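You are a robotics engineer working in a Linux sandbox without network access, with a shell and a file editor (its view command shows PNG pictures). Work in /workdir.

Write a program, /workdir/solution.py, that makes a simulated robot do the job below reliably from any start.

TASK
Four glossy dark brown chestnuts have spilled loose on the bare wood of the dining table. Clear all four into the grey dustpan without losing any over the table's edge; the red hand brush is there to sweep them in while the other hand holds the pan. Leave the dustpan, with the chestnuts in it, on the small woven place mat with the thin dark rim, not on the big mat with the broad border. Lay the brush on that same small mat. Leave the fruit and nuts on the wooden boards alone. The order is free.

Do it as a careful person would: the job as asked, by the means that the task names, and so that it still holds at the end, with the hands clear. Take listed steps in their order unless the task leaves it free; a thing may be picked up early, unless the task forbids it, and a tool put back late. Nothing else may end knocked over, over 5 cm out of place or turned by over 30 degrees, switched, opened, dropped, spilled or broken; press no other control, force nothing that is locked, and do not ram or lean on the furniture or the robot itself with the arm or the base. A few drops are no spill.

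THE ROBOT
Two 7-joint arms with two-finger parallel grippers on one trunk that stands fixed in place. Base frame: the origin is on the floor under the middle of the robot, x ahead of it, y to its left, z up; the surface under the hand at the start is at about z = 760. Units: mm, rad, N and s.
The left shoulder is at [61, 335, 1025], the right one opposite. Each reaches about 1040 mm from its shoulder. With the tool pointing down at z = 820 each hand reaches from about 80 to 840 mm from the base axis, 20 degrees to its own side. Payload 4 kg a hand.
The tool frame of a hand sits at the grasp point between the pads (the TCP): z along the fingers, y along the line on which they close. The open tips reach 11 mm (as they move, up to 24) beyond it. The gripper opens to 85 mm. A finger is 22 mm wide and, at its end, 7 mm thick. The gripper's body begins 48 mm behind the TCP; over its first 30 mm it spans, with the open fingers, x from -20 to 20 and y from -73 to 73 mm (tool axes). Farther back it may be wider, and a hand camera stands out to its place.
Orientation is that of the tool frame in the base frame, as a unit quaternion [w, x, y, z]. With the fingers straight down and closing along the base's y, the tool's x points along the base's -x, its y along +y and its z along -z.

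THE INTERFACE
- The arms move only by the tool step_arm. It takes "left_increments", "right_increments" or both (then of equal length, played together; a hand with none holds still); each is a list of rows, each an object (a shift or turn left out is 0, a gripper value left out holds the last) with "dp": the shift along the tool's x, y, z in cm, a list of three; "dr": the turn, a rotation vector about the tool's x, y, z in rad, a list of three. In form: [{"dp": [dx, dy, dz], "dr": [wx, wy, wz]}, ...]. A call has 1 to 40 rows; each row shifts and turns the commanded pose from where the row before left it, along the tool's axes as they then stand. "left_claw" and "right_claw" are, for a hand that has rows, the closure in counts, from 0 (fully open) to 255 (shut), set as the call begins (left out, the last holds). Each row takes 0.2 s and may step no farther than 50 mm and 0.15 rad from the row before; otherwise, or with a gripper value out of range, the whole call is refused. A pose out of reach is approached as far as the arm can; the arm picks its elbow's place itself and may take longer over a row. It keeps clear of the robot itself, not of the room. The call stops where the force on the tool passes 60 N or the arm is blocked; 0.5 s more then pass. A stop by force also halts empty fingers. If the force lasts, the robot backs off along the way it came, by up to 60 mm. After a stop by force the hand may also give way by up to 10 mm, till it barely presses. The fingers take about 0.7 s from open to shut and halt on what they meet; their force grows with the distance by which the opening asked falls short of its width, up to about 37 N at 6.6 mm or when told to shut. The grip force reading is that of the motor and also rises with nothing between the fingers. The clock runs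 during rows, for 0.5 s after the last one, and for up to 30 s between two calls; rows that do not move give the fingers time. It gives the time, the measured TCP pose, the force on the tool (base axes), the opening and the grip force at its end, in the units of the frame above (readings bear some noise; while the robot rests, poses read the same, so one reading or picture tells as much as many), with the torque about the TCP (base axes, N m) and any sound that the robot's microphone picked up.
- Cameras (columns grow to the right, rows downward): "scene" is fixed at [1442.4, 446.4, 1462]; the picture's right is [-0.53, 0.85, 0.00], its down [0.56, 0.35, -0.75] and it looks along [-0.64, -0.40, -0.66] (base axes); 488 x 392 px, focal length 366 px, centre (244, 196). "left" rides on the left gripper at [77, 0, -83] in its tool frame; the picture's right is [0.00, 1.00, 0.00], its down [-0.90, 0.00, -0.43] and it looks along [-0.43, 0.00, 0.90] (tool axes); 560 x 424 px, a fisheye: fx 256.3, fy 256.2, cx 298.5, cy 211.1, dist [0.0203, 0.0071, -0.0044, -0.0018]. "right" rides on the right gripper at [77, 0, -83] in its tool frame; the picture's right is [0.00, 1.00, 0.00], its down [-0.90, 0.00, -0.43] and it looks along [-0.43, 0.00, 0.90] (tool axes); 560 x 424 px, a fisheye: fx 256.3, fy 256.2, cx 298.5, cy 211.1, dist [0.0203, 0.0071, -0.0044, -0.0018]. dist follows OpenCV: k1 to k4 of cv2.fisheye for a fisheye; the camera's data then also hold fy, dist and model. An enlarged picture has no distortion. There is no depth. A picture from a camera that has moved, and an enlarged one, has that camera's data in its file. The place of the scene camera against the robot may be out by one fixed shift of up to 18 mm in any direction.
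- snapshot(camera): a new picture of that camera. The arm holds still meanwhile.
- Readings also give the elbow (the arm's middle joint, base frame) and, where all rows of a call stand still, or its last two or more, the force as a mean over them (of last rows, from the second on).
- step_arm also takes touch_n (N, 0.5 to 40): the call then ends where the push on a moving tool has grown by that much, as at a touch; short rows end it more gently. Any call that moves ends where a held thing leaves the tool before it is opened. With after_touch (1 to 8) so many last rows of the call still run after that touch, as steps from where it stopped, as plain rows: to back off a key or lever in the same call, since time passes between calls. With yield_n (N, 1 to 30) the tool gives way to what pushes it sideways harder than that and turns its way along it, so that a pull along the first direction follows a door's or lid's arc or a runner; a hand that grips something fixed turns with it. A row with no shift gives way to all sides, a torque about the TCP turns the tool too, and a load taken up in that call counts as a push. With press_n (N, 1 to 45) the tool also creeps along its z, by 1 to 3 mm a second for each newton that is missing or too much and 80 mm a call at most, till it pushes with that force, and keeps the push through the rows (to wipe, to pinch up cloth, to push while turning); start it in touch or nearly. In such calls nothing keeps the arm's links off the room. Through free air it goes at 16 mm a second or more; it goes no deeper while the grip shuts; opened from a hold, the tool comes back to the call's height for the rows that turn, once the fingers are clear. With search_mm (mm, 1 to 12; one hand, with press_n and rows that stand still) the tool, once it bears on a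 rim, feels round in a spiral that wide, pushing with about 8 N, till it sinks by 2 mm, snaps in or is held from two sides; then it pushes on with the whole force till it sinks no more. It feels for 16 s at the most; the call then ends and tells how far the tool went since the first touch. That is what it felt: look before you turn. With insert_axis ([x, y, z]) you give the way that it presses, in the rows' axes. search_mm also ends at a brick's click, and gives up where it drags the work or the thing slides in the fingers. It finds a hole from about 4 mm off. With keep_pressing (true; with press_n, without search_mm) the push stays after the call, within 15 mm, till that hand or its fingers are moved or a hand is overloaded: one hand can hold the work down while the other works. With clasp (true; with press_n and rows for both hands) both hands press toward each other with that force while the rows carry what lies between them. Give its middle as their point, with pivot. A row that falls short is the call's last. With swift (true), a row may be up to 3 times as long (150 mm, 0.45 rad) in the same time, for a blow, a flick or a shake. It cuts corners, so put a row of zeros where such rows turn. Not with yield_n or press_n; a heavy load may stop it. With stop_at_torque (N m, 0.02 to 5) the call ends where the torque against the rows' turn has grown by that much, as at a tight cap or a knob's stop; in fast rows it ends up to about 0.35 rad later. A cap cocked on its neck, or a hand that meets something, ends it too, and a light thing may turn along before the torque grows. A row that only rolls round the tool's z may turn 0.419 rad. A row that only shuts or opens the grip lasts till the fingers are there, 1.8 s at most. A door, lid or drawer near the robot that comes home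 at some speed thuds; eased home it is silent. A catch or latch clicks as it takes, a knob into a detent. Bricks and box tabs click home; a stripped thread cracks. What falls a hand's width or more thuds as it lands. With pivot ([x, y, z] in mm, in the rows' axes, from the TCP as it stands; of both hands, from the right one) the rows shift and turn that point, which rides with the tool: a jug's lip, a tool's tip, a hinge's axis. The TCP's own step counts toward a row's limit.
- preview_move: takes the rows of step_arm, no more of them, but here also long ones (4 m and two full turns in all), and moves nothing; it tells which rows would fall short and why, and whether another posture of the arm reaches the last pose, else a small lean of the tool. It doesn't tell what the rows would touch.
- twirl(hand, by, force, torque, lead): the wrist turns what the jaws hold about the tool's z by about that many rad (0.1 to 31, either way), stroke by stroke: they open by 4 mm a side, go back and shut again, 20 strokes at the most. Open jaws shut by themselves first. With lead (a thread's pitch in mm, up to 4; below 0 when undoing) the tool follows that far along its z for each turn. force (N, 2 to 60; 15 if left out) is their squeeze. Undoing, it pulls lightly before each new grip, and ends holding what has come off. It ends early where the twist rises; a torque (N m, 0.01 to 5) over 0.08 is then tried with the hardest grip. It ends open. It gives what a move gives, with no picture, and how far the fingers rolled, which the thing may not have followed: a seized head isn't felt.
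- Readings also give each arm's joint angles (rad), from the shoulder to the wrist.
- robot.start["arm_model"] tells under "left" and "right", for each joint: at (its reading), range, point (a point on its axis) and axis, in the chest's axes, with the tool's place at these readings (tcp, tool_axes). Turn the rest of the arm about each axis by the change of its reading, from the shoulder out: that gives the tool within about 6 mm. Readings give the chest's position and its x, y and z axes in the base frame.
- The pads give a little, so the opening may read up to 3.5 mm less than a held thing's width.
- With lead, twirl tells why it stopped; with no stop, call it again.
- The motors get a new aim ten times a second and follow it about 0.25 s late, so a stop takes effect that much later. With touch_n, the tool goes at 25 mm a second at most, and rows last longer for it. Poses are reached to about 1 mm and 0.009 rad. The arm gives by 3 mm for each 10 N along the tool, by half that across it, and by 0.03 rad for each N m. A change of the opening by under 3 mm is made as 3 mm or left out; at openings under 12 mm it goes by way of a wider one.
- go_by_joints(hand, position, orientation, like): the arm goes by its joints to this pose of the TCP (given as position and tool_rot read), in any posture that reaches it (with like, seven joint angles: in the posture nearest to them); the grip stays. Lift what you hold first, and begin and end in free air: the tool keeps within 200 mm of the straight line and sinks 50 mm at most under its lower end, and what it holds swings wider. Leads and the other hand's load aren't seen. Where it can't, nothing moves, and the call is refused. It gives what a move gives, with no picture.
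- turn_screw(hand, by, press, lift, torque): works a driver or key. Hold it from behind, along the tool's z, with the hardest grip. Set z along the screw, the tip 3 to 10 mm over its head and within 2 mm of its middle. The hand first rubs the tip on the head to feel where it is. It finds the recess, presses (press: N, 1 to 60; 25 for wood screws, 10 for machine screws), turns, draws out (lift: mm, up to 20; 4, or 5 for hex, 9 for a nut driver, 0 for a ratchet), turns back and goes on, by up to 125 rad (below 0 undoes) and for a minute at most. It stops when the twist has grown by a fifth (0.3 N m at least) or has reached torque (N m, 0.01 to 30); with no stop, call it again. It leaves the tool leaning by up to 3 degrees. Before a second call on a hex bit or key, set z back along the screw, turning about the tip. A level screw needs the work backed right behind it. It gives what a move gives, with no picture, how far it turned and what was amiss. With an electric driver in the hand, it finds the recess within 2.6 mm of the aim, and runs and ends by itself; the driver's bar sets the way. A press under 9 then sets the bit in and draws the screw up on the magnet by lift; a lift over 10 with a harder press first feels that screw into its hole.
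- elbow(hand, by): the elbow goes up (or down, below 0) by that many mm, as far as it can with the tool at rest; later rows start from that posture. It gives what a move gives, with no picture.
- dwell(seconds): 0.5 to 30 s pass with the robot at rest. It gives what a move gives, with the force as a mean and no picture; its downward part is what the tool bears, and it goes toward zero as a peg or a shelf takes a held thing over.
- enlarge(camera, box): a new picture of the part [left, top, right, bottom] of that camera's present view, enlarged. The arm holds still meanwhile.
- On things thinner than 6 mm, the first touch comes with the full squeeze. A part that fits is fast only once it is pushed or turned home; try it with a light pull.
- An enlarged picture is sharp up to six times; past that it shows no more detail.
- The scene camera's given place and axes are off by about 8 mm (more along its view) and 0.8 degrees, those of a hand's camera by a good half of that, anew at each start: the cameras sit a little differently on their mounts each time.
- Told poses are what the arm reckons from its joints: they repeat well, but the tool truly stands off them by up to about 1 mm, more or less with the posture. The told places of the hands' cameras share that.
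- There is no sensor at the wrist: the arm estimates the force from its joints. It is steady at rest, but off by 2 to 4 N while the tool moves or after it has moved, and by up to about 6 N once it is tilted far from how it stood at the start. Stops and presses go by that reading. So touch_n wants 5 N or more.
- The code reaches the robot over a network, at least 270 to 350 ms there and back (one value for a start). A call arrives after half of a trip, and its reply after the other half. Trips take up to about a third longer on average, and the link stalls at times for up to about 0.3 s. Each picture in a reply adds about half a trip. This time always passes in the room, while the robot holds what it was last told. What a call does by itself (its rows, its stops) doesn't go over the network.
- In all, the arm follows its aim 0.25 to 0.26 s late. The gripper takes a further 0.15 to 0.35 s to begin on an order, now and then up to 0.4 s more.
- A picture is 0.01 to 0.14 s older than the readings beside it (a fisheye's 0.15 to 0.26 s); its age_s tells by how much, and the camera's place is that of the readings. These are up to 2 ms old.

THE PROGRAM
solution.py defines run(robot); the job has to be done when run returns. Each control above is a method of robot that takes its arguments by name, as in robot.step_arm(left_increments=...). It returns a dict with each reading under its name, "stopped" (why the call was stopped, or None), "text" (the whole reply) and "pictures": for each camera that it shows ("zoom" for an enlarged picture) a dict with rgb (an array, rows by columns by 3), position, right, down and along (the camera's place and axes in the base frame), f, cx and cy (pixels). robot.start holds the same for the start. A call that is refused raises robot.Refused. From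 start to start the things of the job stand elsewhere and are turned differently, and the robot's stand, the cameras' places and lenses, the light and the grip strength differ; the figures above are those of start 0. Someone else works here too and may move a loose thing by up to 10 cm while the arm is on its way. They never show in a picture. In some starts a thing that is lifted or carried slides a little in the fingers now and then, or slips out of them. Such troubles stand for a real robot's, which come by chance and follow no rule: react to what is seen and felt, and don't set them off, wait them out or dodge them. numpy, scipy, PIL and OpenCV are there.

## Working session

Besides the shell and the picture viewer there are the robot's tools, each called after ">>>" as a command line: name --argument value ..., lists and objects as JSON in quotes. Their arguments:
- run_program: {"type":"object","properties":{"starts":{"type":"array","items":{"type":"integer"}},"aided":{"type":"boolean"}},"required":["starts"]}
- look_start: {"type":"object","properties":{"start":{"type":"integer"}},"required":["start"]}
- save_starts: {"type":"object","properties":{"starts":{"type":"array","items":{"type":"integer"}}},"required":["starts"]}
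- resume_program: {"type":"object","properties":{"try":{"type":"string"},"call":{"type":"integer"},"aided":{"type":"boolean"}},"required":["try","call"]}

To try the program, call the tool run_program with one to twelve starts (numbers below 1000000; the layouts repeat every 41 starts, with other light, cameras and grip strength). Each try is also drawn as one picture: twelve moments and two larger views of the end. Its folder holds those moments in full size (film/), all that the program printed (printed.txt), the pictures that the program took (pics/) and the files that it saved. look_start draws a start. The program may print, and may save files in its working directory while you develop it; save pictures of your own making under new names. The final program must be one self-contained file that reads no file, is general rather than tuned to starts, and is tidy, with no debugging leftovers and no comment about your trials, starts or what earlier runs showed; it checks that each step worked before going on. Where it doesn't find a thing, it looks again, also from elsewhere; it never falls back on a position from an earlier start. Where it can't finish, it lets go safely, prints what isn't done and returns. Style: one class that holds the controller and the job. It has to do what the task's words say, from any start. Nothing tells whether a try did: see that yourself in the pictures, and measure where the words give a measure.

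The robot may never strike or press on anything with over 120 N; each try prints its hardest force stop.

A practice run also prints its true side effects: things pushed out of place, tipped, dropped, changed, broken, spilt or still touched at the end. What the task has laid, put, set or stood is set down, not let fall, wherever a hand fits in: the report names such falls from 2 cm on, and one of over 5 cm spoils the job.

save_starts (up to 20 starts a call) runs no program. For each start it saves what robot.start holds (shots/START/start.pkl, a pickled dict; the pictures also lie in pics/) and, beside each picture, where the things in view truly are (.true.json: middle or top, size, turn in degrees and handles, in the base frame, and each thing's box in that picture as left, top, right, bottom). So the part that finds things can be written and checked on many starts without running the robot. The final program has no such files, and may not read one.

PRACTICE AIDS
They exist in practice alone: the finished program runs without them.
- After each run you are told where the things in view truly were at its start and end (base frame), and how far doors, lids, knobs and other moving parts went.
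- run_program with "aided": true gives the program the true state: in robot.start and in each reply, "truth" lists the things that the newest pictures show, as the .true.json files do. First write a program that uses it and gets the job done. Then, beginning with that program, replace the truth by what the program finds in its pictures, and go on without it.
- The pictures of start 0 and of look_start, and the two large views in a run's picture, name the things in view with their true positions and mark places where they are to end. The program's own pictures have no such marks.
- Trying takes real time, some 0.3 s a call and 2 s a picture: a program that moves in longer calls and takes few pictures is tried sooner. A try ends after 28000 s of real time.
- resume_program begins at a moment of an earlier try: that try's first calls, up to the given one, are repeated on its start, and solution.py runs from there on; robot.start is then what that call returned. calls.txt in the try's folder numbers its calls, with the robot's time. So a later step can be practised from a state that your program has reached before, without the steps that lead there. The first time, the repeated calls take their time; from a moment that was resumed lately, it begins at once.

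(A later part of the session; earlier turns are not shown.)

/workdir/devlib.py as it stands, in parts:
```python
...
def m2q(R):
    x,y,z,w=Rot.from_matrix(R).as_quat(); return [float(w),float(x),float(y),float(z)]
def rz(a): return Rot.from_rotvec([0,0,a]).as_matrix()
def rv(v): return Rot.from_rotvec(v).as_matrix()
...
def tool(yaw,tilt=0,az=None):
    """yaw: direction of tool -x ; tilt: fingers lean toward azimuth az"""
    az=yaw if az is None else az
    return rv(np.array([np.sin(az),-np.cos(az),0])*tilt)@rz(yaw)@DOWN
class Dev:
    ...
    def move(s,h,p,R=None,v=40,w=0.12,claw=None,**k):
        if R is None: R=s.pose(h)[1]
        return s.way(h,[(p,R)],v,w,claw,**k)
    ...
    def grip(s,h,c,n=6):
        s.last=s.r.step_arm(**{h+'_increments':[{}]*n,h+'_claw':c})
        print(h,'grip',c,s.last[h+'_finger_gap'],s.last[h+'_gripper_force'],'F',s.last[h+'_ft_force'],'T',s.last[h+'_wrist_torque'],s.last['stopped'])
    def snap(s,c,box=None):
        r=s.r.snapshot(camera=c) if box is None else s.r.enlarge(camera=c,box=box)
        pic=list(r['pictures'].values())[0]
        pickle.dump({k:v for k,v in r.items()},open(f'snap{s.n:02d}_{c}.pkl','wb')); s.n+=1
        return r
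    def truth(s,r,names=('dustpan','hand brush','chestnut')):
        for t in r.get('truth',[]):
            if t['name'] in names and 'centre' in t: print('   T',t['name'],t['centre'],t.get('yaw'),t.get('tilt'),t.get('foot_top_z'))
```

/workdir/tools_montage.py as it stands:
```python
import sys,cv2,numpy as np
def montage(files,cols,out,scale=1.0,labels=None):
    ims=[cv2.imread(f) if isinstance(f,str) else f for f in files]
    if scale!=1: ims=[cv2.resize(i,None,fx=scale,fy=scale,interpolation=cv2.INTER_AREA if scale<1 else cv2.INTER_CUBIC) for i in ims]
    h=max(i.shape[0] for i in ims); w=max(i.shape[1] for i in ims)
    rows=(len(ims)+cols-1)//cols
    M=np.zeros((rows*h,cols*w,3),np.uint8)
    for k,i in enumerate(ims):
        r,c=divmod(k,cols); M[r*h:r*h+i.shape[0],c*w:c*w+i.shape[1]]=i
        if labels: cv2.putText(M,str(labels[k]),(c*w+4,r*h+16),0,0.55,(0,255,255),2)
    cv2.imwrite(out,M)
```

```bash
cd /workdir; head -34 runs/005_start2/printed.txt; cat > mont.py <<'E'
import sys,glob
from tools_montage import *
d=sys.argv[1]; f=[x for x in sorted(glob.glob(d+'/pics/*.png')) if '000_' not in x]
a,b=(int(sys.argv[2]),int(sys.argv[3])) if len(sys.argv)>3 else (0,12)
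sc=float(sys.argv[4]) if len(sys.argv)>4 else 0.8
ims=[cv2.imread(x) for x in f[a:b]]
ims=[i if i.shape[0]<=424 else cv2.resize(i,None,fx=424/i.shape[0],fy=424/i.shape[0],interpolation=cv2.INTER_AREA) for i in ims]
montage(ims,4,'tmp/m1.png',scale=sc,labels=[x.split('/')[-1] for x in f[a:b]]); print(len(f))
E
python3 mont.py runs/005_start2
```

```text
right at [ 599.9 -299.7  999.9] err [-0.1  0.3 -0.1] rot err 0.007 F [0.9, 0.8, 0.9] T [0.1, 0.03, -0.06] gap 85.3 0.0 t 3.3
right at [ 650.1 -250.3  949.9] err [ 0.1 -0.3 -0.1] rot err 0.003 F [1.1, -0.6, 0.7] T [0.15, 0.05, -0.07] gap 85.3 0.1 t 6.7
right at [ 775.8 -232.3  883.3] err [0.7 0.7 1.8] rot err 0.005 F [0.5, -1.1, 0.7] T [0.37, 0.04, 0.05] gap 85.3 0.0 t 8.3
right at [ 794.8 -229.8  803.6] err [ 0.2 -0.6 -0.4] rot err 0.006 F [0.1, -0.4, 1.3] T [0.13, 0.07, -0.06] gap 85.3 0.1 t 10.9
right grip 255 21.5 31.1 F [1.2, 0.3, 0.3] T [0.02, 0.4, -0.01] None
   T dustpan [878.0, -213.0, 792.0] 11.0 0 [760.0, 824.0]
right at [ 794.2 -229.2  843.2] err [-0.4  0.  -0.8] rot err 0.003 F [1.5, 0.8, -2.1] T [-0.08, 0.41, -0.08] gap 21.5 30.9 t 16.4
   T dustpan [878.0, -212.0, 832.0] 11.0 0 [799.0, 864.0]
[1.3, 0.6, -2.3] [-0.03, 0.37, -0.08]
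   T dustpan [877.0, -212.0, 832.0] 11.0 0 [800.0, 864.0]
right at [ 735.5 -228.1  844.1] err [0.9 1.1 0.1] rot err 0.008 F [1.5, -0.2, -2.0] T [0.16, 0.46, -0.07] gap 21.5 31.1 t 23.2
STOPPED stopped in row 2 (right hand): the held thing left the tool; the commanded pose is now the measured one
right at [ 794.8 -229.7  844.3] err [ 0.2 -0.5  0.3] rot err 0.007 F [0.7, -0.5, -0.1] T [0.21, 0.07, -0.08] gap 0.0 22.5 t 24.8
   T dustpan [865.0, -213.0, 792.0] 11.0 0 [760.0, 824.0]
STOPPED stopped in row 1 (right hand): the held thing left the tool; the commanded pose is now the measured one
right at [ 794.9 -229.5  841.9] err [ 0.3 -0.3 37.9] rot err 0.007 F [0.0, -0.3, 2.9] T [0.14, 0.06, -0.13] gap 0.0 22.4 t 25.6
   T dustpan [865.0, -213.0, 792.0] 11.0 0 [760.0, 823.0]
right grip 0 85.3 0.0 F [2.0, -0.8, 0.5] T [0.19, 0.31, -0.06] None
   T dustpan [865.0, -214.0, 792.0] 12.0 0 [760.0, 824.0]
right at [ 774.5 -232.9  880.3] err [-0.6  0.1 -1.2] rot err 0.006 F [0.9, -1.2, 0.3] T [0.31, 0.27, -0.1] gap 85.3 0.1 t 30.6
right at [ 909.8 -329.   889. ] err [ 0.1 -0.8  1. ] rot err 0.01 F [1.1, -0.1, -1.1] T [0.13, -0.02, -0.13] gap 45.2 0.1 t 32.5
right at [ 909.9 -327.6  787.8] err [ 0.2  0.6 -0.2] rot err 0.002 F [0.1, 0.1, -0.5] T [0.15, -0.15, -0.35] gap 45.2 0.0 t 35.3
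right grip 255 2.9 26.5 F [2.4, -1.4, 1.0] T [0.25, -0.34, -0.17] None
   T dustpan [865.0, -212.0, 792.0] 12.0 0 [760.0, 824.0]
right at [ 910.3 -327.9  826.8] err [ 0.6  0.3 -1.2] rot err 0.004 F [1.3, 0.3, -3.4] T [-0.16, -0.03, -0.23] gap 3.2 26.2 t 40.3
   T dustpan [865.0, -213.0, 828.0] 12.0 1 [794.0, 861.0]
[1.2, 0.5, -3.1] [-0.22, -0.02, -0.26]
   T dustpan [865.0, -213.0, 827.0] 12.0 1 [794.0, 861.0]
right at [ 850.  -328.2  828.5] err [ 0.3 -0.   0.5] rot err 0.007 F [1.4, -0.1, -4.0] T [-0.07, 0.12, -0.19] gap 3.2 26.2 t 46.4
right at [ 909.4 -327.   827.2] err [-0.3  1.2 -0.8] rot err 0.009 F [0.3, -0.3, -2.8] T [-0.16, 0.05, -0.13] gap 3.2 27.0 t 47.8
   T dustpan [865.0, -212.0, 828.0] 12.0 1 [793.0, 862.0]
right at [ 911.  -328.5  789.6] err [ 1.3 -0.3  1.6] rot err 0.008 F [1.4, -1.1, -2.4] T [0.14, 0.05, -0.15] gap 3.2 26.1 t 49.6
   T dustpan [866.0, -213.0, 792.0] 12.0 0 [760.0, 824.0]
right grip 120 44.7 0.2 F [1.9, -1.8, -1.1] T [0.42, 0.09, -0.09] None
12
```

View /workdir/tmp/m1.png

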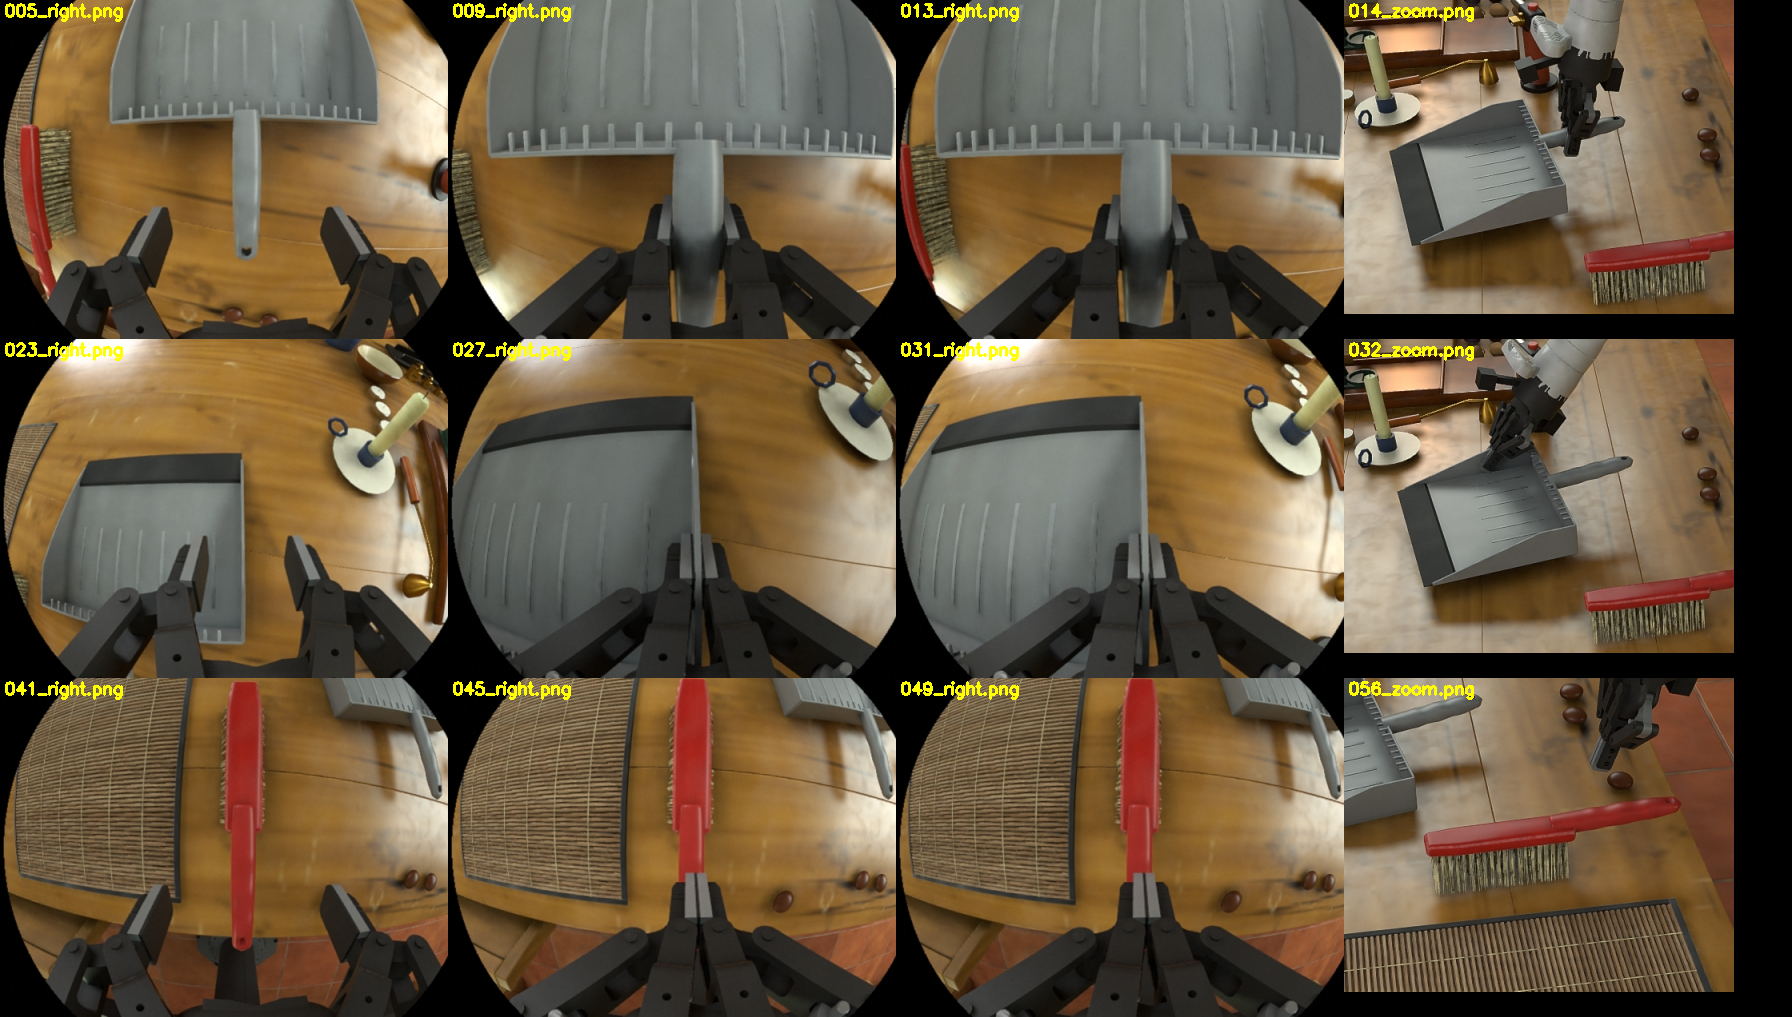

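View /workdir/runs/005_start2/film.png

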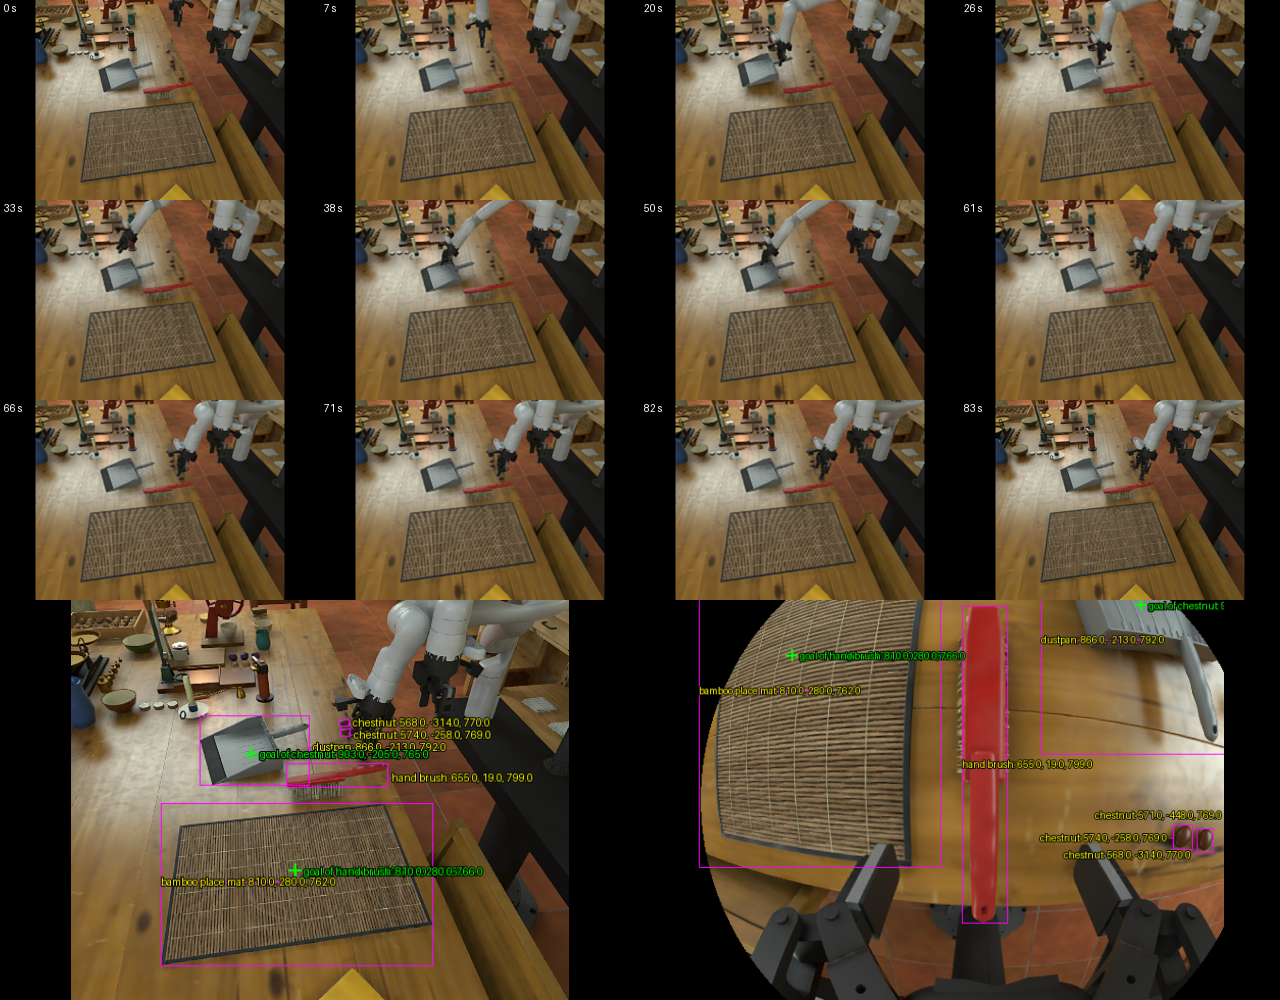

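```bash
cd /workdir; cat > exp3.py <<'E'
def find(r,n): return [t for t in r['truth'] if t['name']==n and 'centre' in t]
def at(t,u,v,z):
    a=np.radians(t['yaw']); return np.array([t['centre'][0]+u*np.cos(a)-v*np.sin(a),t['centre'][1]+u*np.sin(a)+v*np.cos(a),760+z])
def run(robot):
    d=Dev(robot); N=('hand brush',)
    d.move('left',[450,400,1050],tool(1.5)); d.move('left',[450,400,1050],tool(3.0))
    d.move('right',[600,-300,1000],tool(1.5))
    d.move('right',[650,-250,950],tool(3.0))
    b=find(robot.start,'hand brush')[0]; a=np.radians(b['yaw'])
    R=tool(a,0.25,0); p=at(b,30,0,55)
    d.move('right',p+[0,0,100],R,claw=60); d.snap('right')
    d.move('right',p,R,v=15); d.grip('right',255); d.truth(d.last,N); d.snap('right')
    d.move('right',p+[0,0,35],R,v=8); d.truth(d.last,N); d.last=robot.dwell(seconds=1); print(d.last['right_ft_force'],d.last['right_wrist_torque']); d.truth(d.last,N); d.snap('right')
    for z in (3,0,-2,-4,-7):
        d.move('right',p+[0,0,z],R,v=8); d.truth(d.last,N)
    d.snap('scene',[170,110,290,220])
    d.move('right',p+[0,0,35],R,v=8)
    pan=find(d.last,'dustpan')[0]; ap=np.radians(pan['yaw']); 
    # head centre u=60; brush yaw so that it is across the pan
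    def hold(c,yaw,z):
        R2=rz(yaw-a)@R; return np.array([c[0]-30*np.cos(yaw),c[1]-30*np.sin(yaw),p[2]+z]),R2
    yb=ap-np.pi/2
    N=('hand brush','chestnut','dustpan')
    d.move('right',*hold((600,-170),yb,35),v=25); 
    d.move('right',*hold((580,-175),yb,35),v=25); 
    d.move('right',*hold((580,-175),yb,2),v=10); d.truth(d.last,N); d.snap('right')
    for u in (260,210,185,160,130,100):
        c=at(pan,u,0,0); 
        d.move('right',*hold(c,yb,2 if u>170 else 4 if u>150 else 7),v=10); d.truth(d.last,N)
        if u in(185,130): d.snap('right'); d.snap('scene',[100,110,260,230])
    d.move('right',*hold(at(pan,130,0,0),yb,30),v=10); d.truth(d.last,N)
    d.move('right',*hold(at(pan,260,0,0),yb,30),v=20); d.truth(d.last,N)
    d.move('right',*hold(at(pan,260,0,0),yb,0),v=10); d.grip('right',60); d.truth(d.last,N)
    d.move('right',*hold(at(pan,260,0,0),yb,100),v=20);d.truth(d.last,N); d.snap('right')
E
python3 - <<'E'
s=open('/workdir/devlib.py').read()
s=s[:s.index("    def truth(")]+'''    def truth(s,r,names=('dustpan','hand brush','chestnut')):
        print('   T',' | '.join(f"{t['name'][:6]} {[int(x) for x in t['centre']]} y{t.get('yaw'):.0f} t{t.get('tilt')}" for t in r.get('truth',[]) if t['name'] in names and 'centre' in t))
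'''
open('/workdir/devlib.py','w').write(s)
E
cat devlib.py exp3.py > solution.py
```

```text
(no output)
```

>>> run_program --starts '[0]' --aided true

```text
start 0: the program ran to its end; ended at 60 s after 46 calls; force stops 0; side effects: none; picture: runs/006_start0/film.png
truly, at the start (base frame, mm): chestnut middle [637.0, -153.0, 769.0], turned -53.0 degrees; dustpan top [905.0, -252.0, 765.0], turned -169.0 degrees; chestnut middle [587.0, -32.0, 770.0], turned 48.0 degrees; chestnut middle [716.0, -425.0, 769.0], turned 94.0 degrees; chestnut middle [668.0, -453.0, 769.0], turned 105.0 degrees; dustpan middle [942.0, -245.0, 792.0], turned -169.0 degrees; bamboo place mat middle [810.0, 230.0, 762.0], turned 90.0 degrees; hand brush middle [771.0, -20.0, 799.0], turned -180.0 degrees
truly, at the end (base frame, mm): chestnut middle [637.0, -153.0, 769.0], turned -53.0 degrees; dustpan top [905.0, -252.0, 765.0], turned -169.0 degrees; chestnut middle [587.0, -32.0, 770.0], turned 48.0 degrees; chestnut middle [716.0, -425.0, 769.0], turned 94.0 degrees; chestnut middle [668.0, -453.0, 769.0], turned 105.0 degrees; dustpan middle [942.0, -245.0, 792.0], turned -169.0 degrees; bamboo place mat middle [810.0, 230.0, 762.0], turned 90.0 degrees; hand brush middle [771.0, -20.0, 799.0], turned -180.0 degrees; torch spark button middle [827.0, -582.0, 908.0], slid to -0.0 (shut 0.0, open 4.0); tealight block middle [662.0, 685.0, 785.0], turned -57.0 degrees
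truly, parts that move: torch spark button slides from 0 (shut) to 4 (open) mm: -0 at the start, -0 to -0 on the way, -0 at the end; torch gas valve turns from 0 (shut) to 90 (open) degrees: 0 at the start, 0 to 0 on the way, 0 at the end
-169 t0 | hand b [771, -20, 799] y-180 t0
right at [ 550.4 -260.7  992.6] err [-240.3   44.3  173.6] rot err 0.762 F [-1.2, -0.2, 0.4] T [-0.04, -0.1, 0.07] gap 0.0 28.5 t 48.2
   T chestn [637, -153, 769] y-53 t0 | chestn [587, -32, 770] y48 t0 | chestn [716, -425, 769] y94 t0 | chestn [668, -453, 769] y105 t0 | dustpa [942, -245, 792] y-169 t0 | hand b [771, -20, 799] y-180 t0
right at [ 551.7 -260.3  991. ] err [-268.4   39.   169. ] rot err 0.762 F [-0.5, -0.7, 0.6] T [0.08, -0.05, 0.06] gap 0.0 28.7 t 49.4
   T chestn [637, -153, 769] y-53 t0 | chestn [587, -32, 770] y48 t0 | chestn [716, -425, 769] y94 t0 | chestn [668, -453, 769] y105 t0 | dustpa [942, -245, 792] y-169 t0 | hand b [771, -20, 799] y-180 t0
right at [ 552.5 -259.6  988.9] err [-297.1   33.9  166.9] rot err 0.762 F [-0.8, 0.0, 1.2] T [-0.05, -0.09, 0.06] gap 0.0 28.4 t 51.6
   T chestn [637, -153, 769] y-53 t0 | chestn [587, -32, 770] y48 t0 | chestn [716, -425, 769] y94 t0 | chestn [668, -453, 769] y105 t0 | dustpa [942, -245, 792] y-169 t0 | hand b [771, -20, 799] y-180 t0
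right at [ 552.6 -259.7  988.2] err [-267.5   39.6  143.2] rot err 0.765 F [-0.7, -0.2, 1.1] T [-0.07, -0.03, 0.06] gap 0.0 28.7 t 52.7
   T chestn [637, -153, 769] y-53 t0 | chestn [587, -32, 770] y48 t0 | chestn [716, -425, 769] y94 t0 | chestn [668, -453, 769] y105 t0 | dustpa [942, -245, 792] y-169 t0 | hand b [771, -20, 799] y-180 t0
right at [ 552.5 -259.6  988.1] err [-140.    64.5  143.1] rot err 0.752 F [-1.3, -0.5, 0.5] T [0.02, -0.15, -0.01] gap 0.0 28.7 t 53.8
   T chestn [637, -153, 769] y-53 t0 | chestn [587, -32, 770] y48 t0 | chestn [716, -425, 769] y94 t0 | chestn [668, -453, 769] y105 t0 | dustpa [942, -245, 792] y-169 t0 | hand b [771, -20, 799] y-180 t0
right at [ 553.3 -259.   984.7] err [-139.2   65.1  169.7] rot err 0.752 F [-0.5, -0.1, 0.6] T [-0.04, -0.03, -0.03] gap 0.0 28.4 t 54.9
right grip 60 65.2 0.1 F [-0.5, -0.1, 0.6] T [-0.05, -0.03, -0.02] None
   T chestn [637, -153, 769] y-53 t0 | chestn [587, -32, 770] y48 t0 | chestn [716, -425, 769] y94 t0 | chestn [668, -453, 769] y105 t0 | dustpa [942, -245, 792] y-169 t0 | hand b [771, -20, 799] y-180 t0
right at [ 553.3 -259.1  984.9] err [-139.2   65.    69.9] rot err 0.754 F [-0.5, -0.1, 0.6] T [-0.04, -0.02, -0.01] gap 65.2 0.1 t 59.1
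   T chestn [637, -153, 769] y-53 t0 | chestn [587, -32, 770] y48 t0 | chestn [716, -425, 769] y94 t0 | chestn [668, -453, 769] y105 t0 | dustpa [942, -245, 792] y-169 t0 | hand b [771, -20, 799] y-180 t0
```

```bash
cd /workdir; head -12 runs/006_start0/printed.txt | cut -c1-200
```

```text
left at [ 450.9  399.5 1049.9] err [ 0.9 -0.5 -0.1] rot err 0.005 F [-0.8, -0.8, -0.9] T [-0.02, -0.2, 0.06] gap 85.2 0.1 t 4.1
left at [ 449.1  400.2 1049.6] err [-0.9  0.2 -0.4] rot err 0.005 F [-0.1, -1.7, 0.7] T [0.21, -0.15, -0.07] gap 85.2 0.1 t 8.3
right at [ 551.5 -281.5 1030.7] err [-48.5  18.5  30.7] rot err 0.591 F [-0.7, -0.9, 0.2] T [0.02, -0.09, 0.01] gap 85.2 0.1 t 11.1
right at [ 551.  -280.9 1029.9] err [-99.  -30.9  79.9] rot err 2.091 F [-0.5, -1.1, -0.4] T [0.12, -0.07, 0.0] gap 85.2 0.0 t 12.2
right at [ 551.2 -279.5 1029.9] err [-189.8 -259.5  114.9] rot err 2.23 F [-1.3, -0.7, 0.0] T [0.06, -0.2, 0.0] gap 65.2 0.1 t 14.0
right at [ 551.6 -278.2 1027.5] err [-189.4 -258.2  212.5] rot err 2.222 F [-0.5, -0.8, 0.2] T [0.13, -0.05, 0.04] gap 65.2 0.2 t 15.6
right grip 255 0.0 28.9 F [-0.5, -0.9, 0.2] T [0.13, -0.05, 0.04] None
   T hand b [771, -20, 799] y-180 t0
right at [ 551.4 -275.9 1025.9] err [-189.6 -255.9  175.9] rot err 2.213 F [-0.8, -0.1, -0.4] T [0.02, -0.09, -0.05] gap 0.0 28.7 t 21.6
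   T hand b [771, -20, 799] y-180 t0
[-0.8, 0.0, -0.4] [0.0, -0.08, -0.06]
   T hand b [771, -20, 799] y-180 t0
```

```bash
cd /workdir; cat > kin.py <<'E'
class Kin:
    def __init__(s,start,h):
        m=start['arm_model'][h]; C=np.array(start['chest axes'],float).T; c=np.array(start['chest position'],float)
        s.q0=np.array(m['at']); s.lim=np.array(m['range']); s.pt=np.array(m['point'])@C.T+c; s.ax=np.array(m['axis'])@C.T
        s.ax/=np.linalg.norm(s.ax,axis=1)[:,None]
        s.tcp=C@np.array(m['tcp'])+c; s.R0=C@np.array(m['tool_axes']).T
    def fk(s,q):
        R=np.eye(3); t=np.zeros(3); P=[];A=[]
        for i in range(7):
            P.append(R@s.pt[i]+t); A.append(R@s.ax[i])
            Ri=rv(s.ax[i]*(q[i]-s.q0[i])); t=t+R@(s.pt[i]-Ri@s.pt[i]); R=R@Ri
        return R@s.tcp+t,R@s.R0,np.array(P),np.array(A)
    def ik(s,p,R,q):
        q=np.array(q,float)
        for it in range(60):
            p1,R1,P,A=s.fk(q)
            e=np.r_[(p-p1)/300,Rot.from_matrix(R@R1.T).as_rotvec(),-q[2]*0.3]
            J=np.zeros((7,7)); J[:3]=np.cross(A,p1-P).T/300; J[3:6]=A.T; J[6,2]=0.3
            if np.linalg.norm(e)<1e-3: break
            d=np.linalg.solve(J.T@J+0.003*np.eye(7),J.T@e); q+=d*min(1,0.4/np.abs(d).max())
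        return q,np.linalg.norm(e)
E
cat > t.py <<'E'
exec(open('devlib.py').read()+open('kin.py').read())
np.set_printoptions(precision=3,suppress=True,linewidth=150)
for s in (0,2,17,22):
  st=pickle.load(open(f'shots/{s}/start.pkl','rb'))
  for h,y in (('left',335),('right',-335)):
    k=Kin(st,h); p,R,P,A=k.fk(np.zeros(7))
    if s in(0,2): print(s,h,p,R.round(2).tolist(),P.round(0).tolist(),A.round(2).tolist())
    print(k.ik(np.array([550,y,1000.]),tool(np.pi),[0,.5,0,1.3,0,1.3,0]))
E
python3 t.py
```

```text
0 left [  59.851  328.496 2069.393] [[-1.0, -0.0, -0.0], [0.0, -1.0, -0.0], [-0.0, -0.0, 1.0]] [[60.0, 330.0, 896.0], [60.0, 335.0, 1025.0], [60.0, 342.0, 1235.0], [60.0, 335.0, 1445.0], [60.0, 329.0, 1654.0], [60.0, 329.0, 1760.0], [60.0, 329.0, 1927.0]] [[0.0, 0.0, -1.0], [-0.0, 1.0, 0.0], [0.0, -0.0, 1.0], [-0.0, 1.0, -0.0], [-0.0, 0.0, 1.0], [0.0, 1.0, 0.0], [-0.0, -0.0, 1.0]]
(array([-0.013,  0.466,  0.   ,  1.398,  0.   ,  1.277,  0.013]), np.float64(9.042733678925013e-06))
0 right [  60.001 -328.771 2069.28 ] [[-1.0, -0.0, 0.0], [0.0, -1.0, 0.0], [0.0, 0.0, 1.0]] [[60.0, -330.0, 896.0], [60.0, -336.0, 1025.0], [60.0, -342.0, 1235.0], [60.0, -336.0, 1445.0], [60.0, -329.0, 1654.0], [60.0, -329.0, 1760.0], [60.0, -329.0, 1927.0]] [[0.0, 0.0, 1.0], [0.0, 1.0, 0.0], [0.0, -0.0, -1.0], [0.0, 1.0, -0.0], [0.0, 0.0, -1.0], [0.0, 1.0, 0.0], [-0.0, -0.0, -1.0]]
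(array([-0.013,  0.467,  0.   ,  1.398, -0.   ,  1.277,  0.013]), np.float64(8.514185320445554e-06))
2 left [  59.763  328.707 2069.407] [[-1.0, -0.0, 0.0], [0.0, -1.0, -0.0], [0.0, -0.0, 1.0]] [[60.0, 330.0, 896.0], [60.0, 335.0, 1025.0], [60.0, 342.0, 1235.0], [60.0, 335.0, 1446.0], [60.0, 329.0, 1654.0], [60.0, 329.0, 1760.0], [60.0, 329.0, 1927.0]] [[0.0, 0.0, -1.0], [0.0, 1.0, 0.0], [0.0, -0.0, 1.0], [0.0, 1.0, -0.0], [0.0, -0.0, 1.0], [0.0, 1.0, 0.0], [0.0, -0.0, 1.0]]
(array([-0.013,  0.467,  0.   ,  1.398,  0.   ,  1.277,  0.013]), np.float64(8.819258988251184e-06))
2 right [  59.987 -328.519 2069.415] [[-1.0, 0.0, 0.0], [-0.0, -1.0, 0.0], [0.0, 0.0, 1.0]] [[60.0, -330.0, 896.0], [60.0, -335.0, 1025.0], [60.0, -342.0, 1235.0], [60.0, -335.0, 1446.0], [60.0, -329.0, 1654.0], [60.0, -329.0, 1760.0], [60.0, -329.0, 1927.0]] [[0.0, 0.0, 1.0], [-0.0, 1.0, 0.0], [-0.0, -0.0, -1.0], [-0.0, 1.0, -0.0], [-0.0, -0.0, -1.0], [-0.0, 1.0, -0.0], [-0.0, -0.0, -1.0]]
(array([-0.013,  0.467,  0.   ,  1.398, -0.   ,  1.277,  0.013]), np.float64(8.80057234860486e-06))
(array([-0.012,  0.467,  0.   ,  1.398, -0.   ,  1.277,  0.012]), np.float64(8.452747939682571e-06))
(array([-0.014,  0.466,  0.   ,  1.399,  0.   ,  1.276,  0.013]), np.float64(9.40083208913511e-06))
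(array([-0.013,  0.466,  0.   ,  1.399, -0.   ,  1.276,  0.013]), np.float64(9.25770208743807e-06))
(array([-0.013,  0.466,  0.   ,  1.399,  0.   ,  1.277,  0.013]), np.float64(8.974131158417168e-06))
```

```bash
cd /workdir; cat >> devlib.py <<'E'
    def home(s,h):
        y=335 if h=='left' else -335
        s.last=s.r.go_by_joints(hand=h,position=[500,y,1060],orientation=m2q(tool(np.pi)),like=[0,.4,0,1.4,0,1.3,0])
        print('home',h,s.last[h+'_position'],s.last[h+'_joint angles'],s.last['time_s'],s.last['stopped'])
E
python3 - <<'E'
s=open('/workdir/exp3.py').read()
a=s.index("    d.move('left',[450,400"); b=s.index("    b=find(robot.start")
s=s[:a]+"    d.home('left'); d.home('right')\n"+s[b:]
s=s.replace("N=('hand brush','chestnut','dustpan')","N=('hand brush','chestnut','dustpan')")
open('/workdir/exp3.py','w').write(s)
E
cat devlib.py exp3.py > solution.py
```

```text
(no output)
```

>>> run_program --starts '[0]' --aided true

```text
start 0: the program ran to its end; ended at 70 s after 37 calls; force stops 0; side effects: none; picture: runs/007_start0/film.png
truly, at the start (base frame, mm): chestnut middle [637.0, -153.0, 769.0], turned -53.0 degrees; dustpan top [905.0, -252.0, 765.0], turned -169.0 degrees; chestnut middle [587.0, -32.0, 770.0], turned 48.0 degrees; chestnut middle [716.0, -425.0, 769.0], turned 94.0 degrees; chestnut middle [668.0, -453.0, 769.0], turned 105.0 degrees; dustpan middle [942.0, -245.0, 792.0], turned -169.0 degrees; bamboo place mat middle [810.0, 230.0, 762.0], turned 90.0 degrees; hand brush middle [771.0, -20.0, 799.0], turned -180.0 degrees
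truly, at the end (base frame, mm): chestnut middle [637.0, -153.0, 769.0], turned -53.0 degrees; dustpan top [906.0, -252.0, 765.0], turned -168.0 degrees; chestnut middle [587.0, -32.0, 770.0], turned 48.0 degrees; chestnut middle [716.0, -425.0, 769.0], turned 94.0 degrees; chestnut middle [668.0, -453.0, 769.0], turned 105.0 degrees; dustpan middle [943.0, -244.0, 792.0], turned -168.0 degrees; bamboo place mat middle [810.0, 230.0, 762.0], turned 90.0 degrees; hand brush middle [699.0, -353.0, 799.0], turned 101.0 degrees; torch spark button middle [827.0, -582.0, 908.0], slid to -0.0 (shut 0.0, open 4.0); torch gas valve middle [855.0, -581.0, 887.0], turned to 0.0 degrees (shut 0.0, open 90.0); cook's torch middle [838.0, -612.0, 832.0], turned 20.0 degrees
truly, parts that move: torch spark button slides from 0 (shut) to 4 (open) mm: -0 at the start, -0 to -0 on the way, -0 at the end; torch gas valve turns from 0 (shut) to 90 (open) degrees: 0 at the start, 0 to 0 on the way, 0 at the end
y105 t0 | dustpa [942, -245, 792] y-169 t0 | hand b [772, -338, 796] y101 t0
right at [ 790.2 -304.8  818.7] err [-0.5  0.2 -0.3] rot err 0.004 F [-4.1, 0.3, 4.7] T [0.06, -0.07, 0.02] gap 36.0 37.0 t 55.6
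   T chestn [637, -153, 769] y-53 t0 | chestn [587, -32, 770] y48 t0 | chestn [716, -425, 769] y94 t0 | chestn [668, -453, 769] y105 t0 | dustpa [942, -245, 792] y-169 t0 | hand b [796, -333, 797] y101 t0
right at [ 798.4 -303.   820.4] err [-21.7  -3.7  -1.6] rot err 0.007 F [-3.4, -1.0, 4.2] T [0.3, -0.21, -0.03] gap 36.0 36.4 t 57.0
   T chestn [637, -153, 769] y-53 t0 | chestn [587, -32, 770] y48 t0 | chestn [716, -425, 769] y94 t0 | chestn [668, -453, 769] y105 t0 | dustpa [942, -244, 792] y-169 t0 | hand b [804, -332, 799] y101 t0
right at [ 799.1 -303.   820.3] err [-50.5  -9.5  -1.7] rot err 0.01 F [-2.9, -1.0, 3.6] T [0.31, -0.1, -0.04] gap 36.0 36.9 t 59.4
   T chestn [637, -153, 769] y-53 t0 | chestn [587, -32, 770] y48 t0 | chestn [716, -425, 769] y94 t0 | chestn [668, -453, 769] y105 t0 | dustpa [942, -244, 792] y-169 t0 | hand b [805, -332, 799] y101 t1
right at [ 800.  -303.1  820.5] err [-20.1  -3.8 -24.5] rot err 0.012 F [-3.8, -0.8, 2.0] T [0.29, -0.16, -0.01] gap 36.0 37.4 t 60.6
   T chestn [637, -153, 769] y-53 t0 | chestn [587, -32, 770] y48 t0 | chestn [716, -425, 769] y94 t0 | chestn [668, -453, 769] y105 t0 | dustpa [943, -244, 792] y-168 t0 | hand b [806, -332, 799] y101 t1
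right at [ 693.4 -323.4  841.9] err [ 0.9  0.7 -3.1] rot err 0.007 F [-0.5, 0.0, -2.9] T [-0.1, -0.11, 0.02] gap 36.0 37.5 t 63.1
   T chestn [637, -153, 769] y-53 t0 | chestn [587, -32, 770] y48 t0 | chestn [716, -425, 769] y94 t0 | chestn [668, -453, 769] y105 t0 | dustpa [943, -244, 792] y-168 t0 | hand b [699, -352, 821] y101 t0
right at [ 693.9 -324.9  820.1] err [ 1.4 -0.8  5.1] rot err 0.008 F [-2.4, -0.4, 5.7] T [-0.19, -0.27, 0.12] gap 36.0 37.2 t 64.7
right grip 60 65.2 0.1 F [-1.2, -0.5, 1.2] T [0.02, -0.2, 0.09] None
   T chestn [637, -153, 769] y-53 t0 | chestn [587, -32, 770] y48 t0 | chestn [716, -425, 769] y94 t0 | chestn [668, -453, 769] y105 t0 | dustpa [943, -244, 792] y-168 t0 | hand b [699, -353, 799] y101 t0
right at [ 691.4 -324.5  910.1] err [-1.1 -0.4 -4.9] rot err 0.008 F [0.0, 1.2, -0.9] T [-0.12, -0.13, -0.01] gap 65.2 0.2 t 69.6
   T chestn [637, -153, 769] y-53 t0 | chestn [587, -32, 770] y48 t0 | chestn [716, -425, 769] y94 t0 | chestn [668, -453, 769] y105 t0 | dustpa [943, -244, 792] y-168 t0 | hand b [699, -353, 799] y101 t0
```

```bash
cd /workdir; head -28 runs/007_start0/printed.txt | cut -c1-230;  python3 mont.py runs/007_start0
```

```text
home left [500.0, 334.8, 1059.9] [0.016, 0.316, 0.038, 1.431, -0.01, 1.396, 0.026] 7.8 None
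home right [500.0, -334.7, 1060.4] [-0.026, 0.316, -0.019, 1.429, 0.009, 1.396, 0.007] 16.1 None
right at [741.1 -19.7 916.2] err [0.1 0.3 1.2] rot err 0.003 F [-1.9, -0.6, -1.0] T [0.09, -0.28, -0.09] gap 65.2 0.1 t 19.2
right at [741.1 -20.  813.8] err [ 0.1  0.  -1.2] rot err 0.002 F [-0.9, -0.8, -0.1] T [0.02, -0.17, 0.15] gap 65.2 0.1 t 22.2
right grip 255 35.6 36.5 F [-1.1, 0.3, -0.4] T [-0.22, -0.22, -0.02] None
   T hand b [771, -20, 799] y180 t0
right at [740.9 -19.8 849.5] err [-0.1  0.2 -0.5] rot err 0.006 F [0.0, 0.0, -4.8] T [0.01, -0.13, -0.16] gap 35.6 36.8 t 27.4
   T hand b [771, -20, 834] y-180 t1
[0.2, 0.3, -3.6] [-0.03, -0.08, -0.13]
   T hand b [771, -20, 834] y-180 t1
right at [740.6 -19.1 818.1] err [-0.4  0.9  0.1] rot err 0.006 F [-0.5, -0.7, -2.8] T [0.03, -0.02, -0.03] gap 35.6 36.5 t 31.8
   T hand b [770, -19, 803] y-180 t1
right at [740.8 -20.5 815.6] err [-0.2 -0.5  0.6] rot err 0.01 F [-0.4, 0.4, -2.7] T [-0.1, 0.0, -0.04] gap 35.6 35.9 t 32.9
   T hand b [770, -20, 800] y180 t0
right at [741.2 -20.9 814.3] err [ 0.2 -0.9  1.3] rot err 0.006 F [-1.4, 0.0, 0.9] T [-0.13, -0.06, -0.03] gap 35.6 36.1 t 34.0
   T hand b [771, -21, 799] y-180 t1
right at [741.2 -19.5 814.2] err [0.2 0.5 3.2] rot err 0.002 F [-2.7, -2.0, 5.4] T [-0.02, 0.13, 0.0] gap 35.6 36.7 t 35.0
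   T hand b [771, -19, 799] y-180 t0
right at [741.2 -18.6 814.1] err [0.2 1.4 6.1] rot err 0.004 F [-4.2, -2.1, 12.3] T [-0.04, 0.3, -0.04] gap 35.6 36.6 t 36.2
   T hand b [771, -18, 799] y-180 t0
right at [740.1 -21.3 839.3] err [ -0.9  -1.3 -10.7] rot err 0.001 F [-0.3, -0.4, -3.4] T [-0.18, -0.02, -0.03] gap 35.6 36.0 t 38.6
right at [ 605.5 -199.7  850. ] err [-0.2 -0.3  0. ] rot err 0.003 F [-0.1, -0.3, -2.3] T [-0.09, 0.0, 0.03] gap 36.0 36.4 t 42.0
right at [ 586.  -204.1  849.7] err [ 0.3  0.3 -0.3] rot err 0.006 F [0.9, -0.2, -2.9] T [-0.03, 0.19, -0.07] gap 36.0 36.8 t 43.0
right at [ 587.1 -204.8  820.4] err [ 1.4 -0.4  3.4] rot err 0.023 F [-0.8, -2.0, 5.7] T [0.42, 0.0, 0.15] gap 36.0 37.0 t 44.8
   T chestn [637, -153, 769] y-53 t0 | chestn [587, -32, 770] y48 t0 | chestn [716, -425, 769] y94 t0 | chestn [668, -453, 769] y105 t0 | dustpa [942, -245, 792] y-169 t0 | hand b [593, -233, 799] y101 t0
right at [ 691.1 -322.   820.1] err [-1.4  2.1  3.1] rot err 0.003 F [-3.5, 2.0, 5.9] T [0.43, -0.16, 0.09] gap 36.0 36.9 t 49.5
   T chestn [637, -153, 769] y-53 t0 | chestn [587, -32, 770] y48 t0 | chestn [716, -425, 769] y94 t0 | chestn [668, -453, 769] y105 t0 | dustpa [942, -245, 792] y-169 t0 | hand b [697, -351, 799] y101 t0
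right at [ 740.2 -317.7  816.2] err [-1.4 -3.2 -0.8] rot err 0.012 F [-3.7, 1.1, 4.3] T [-0.13, 0.01, 0.03] gap 36.0 36.5 t 51.6
10
```

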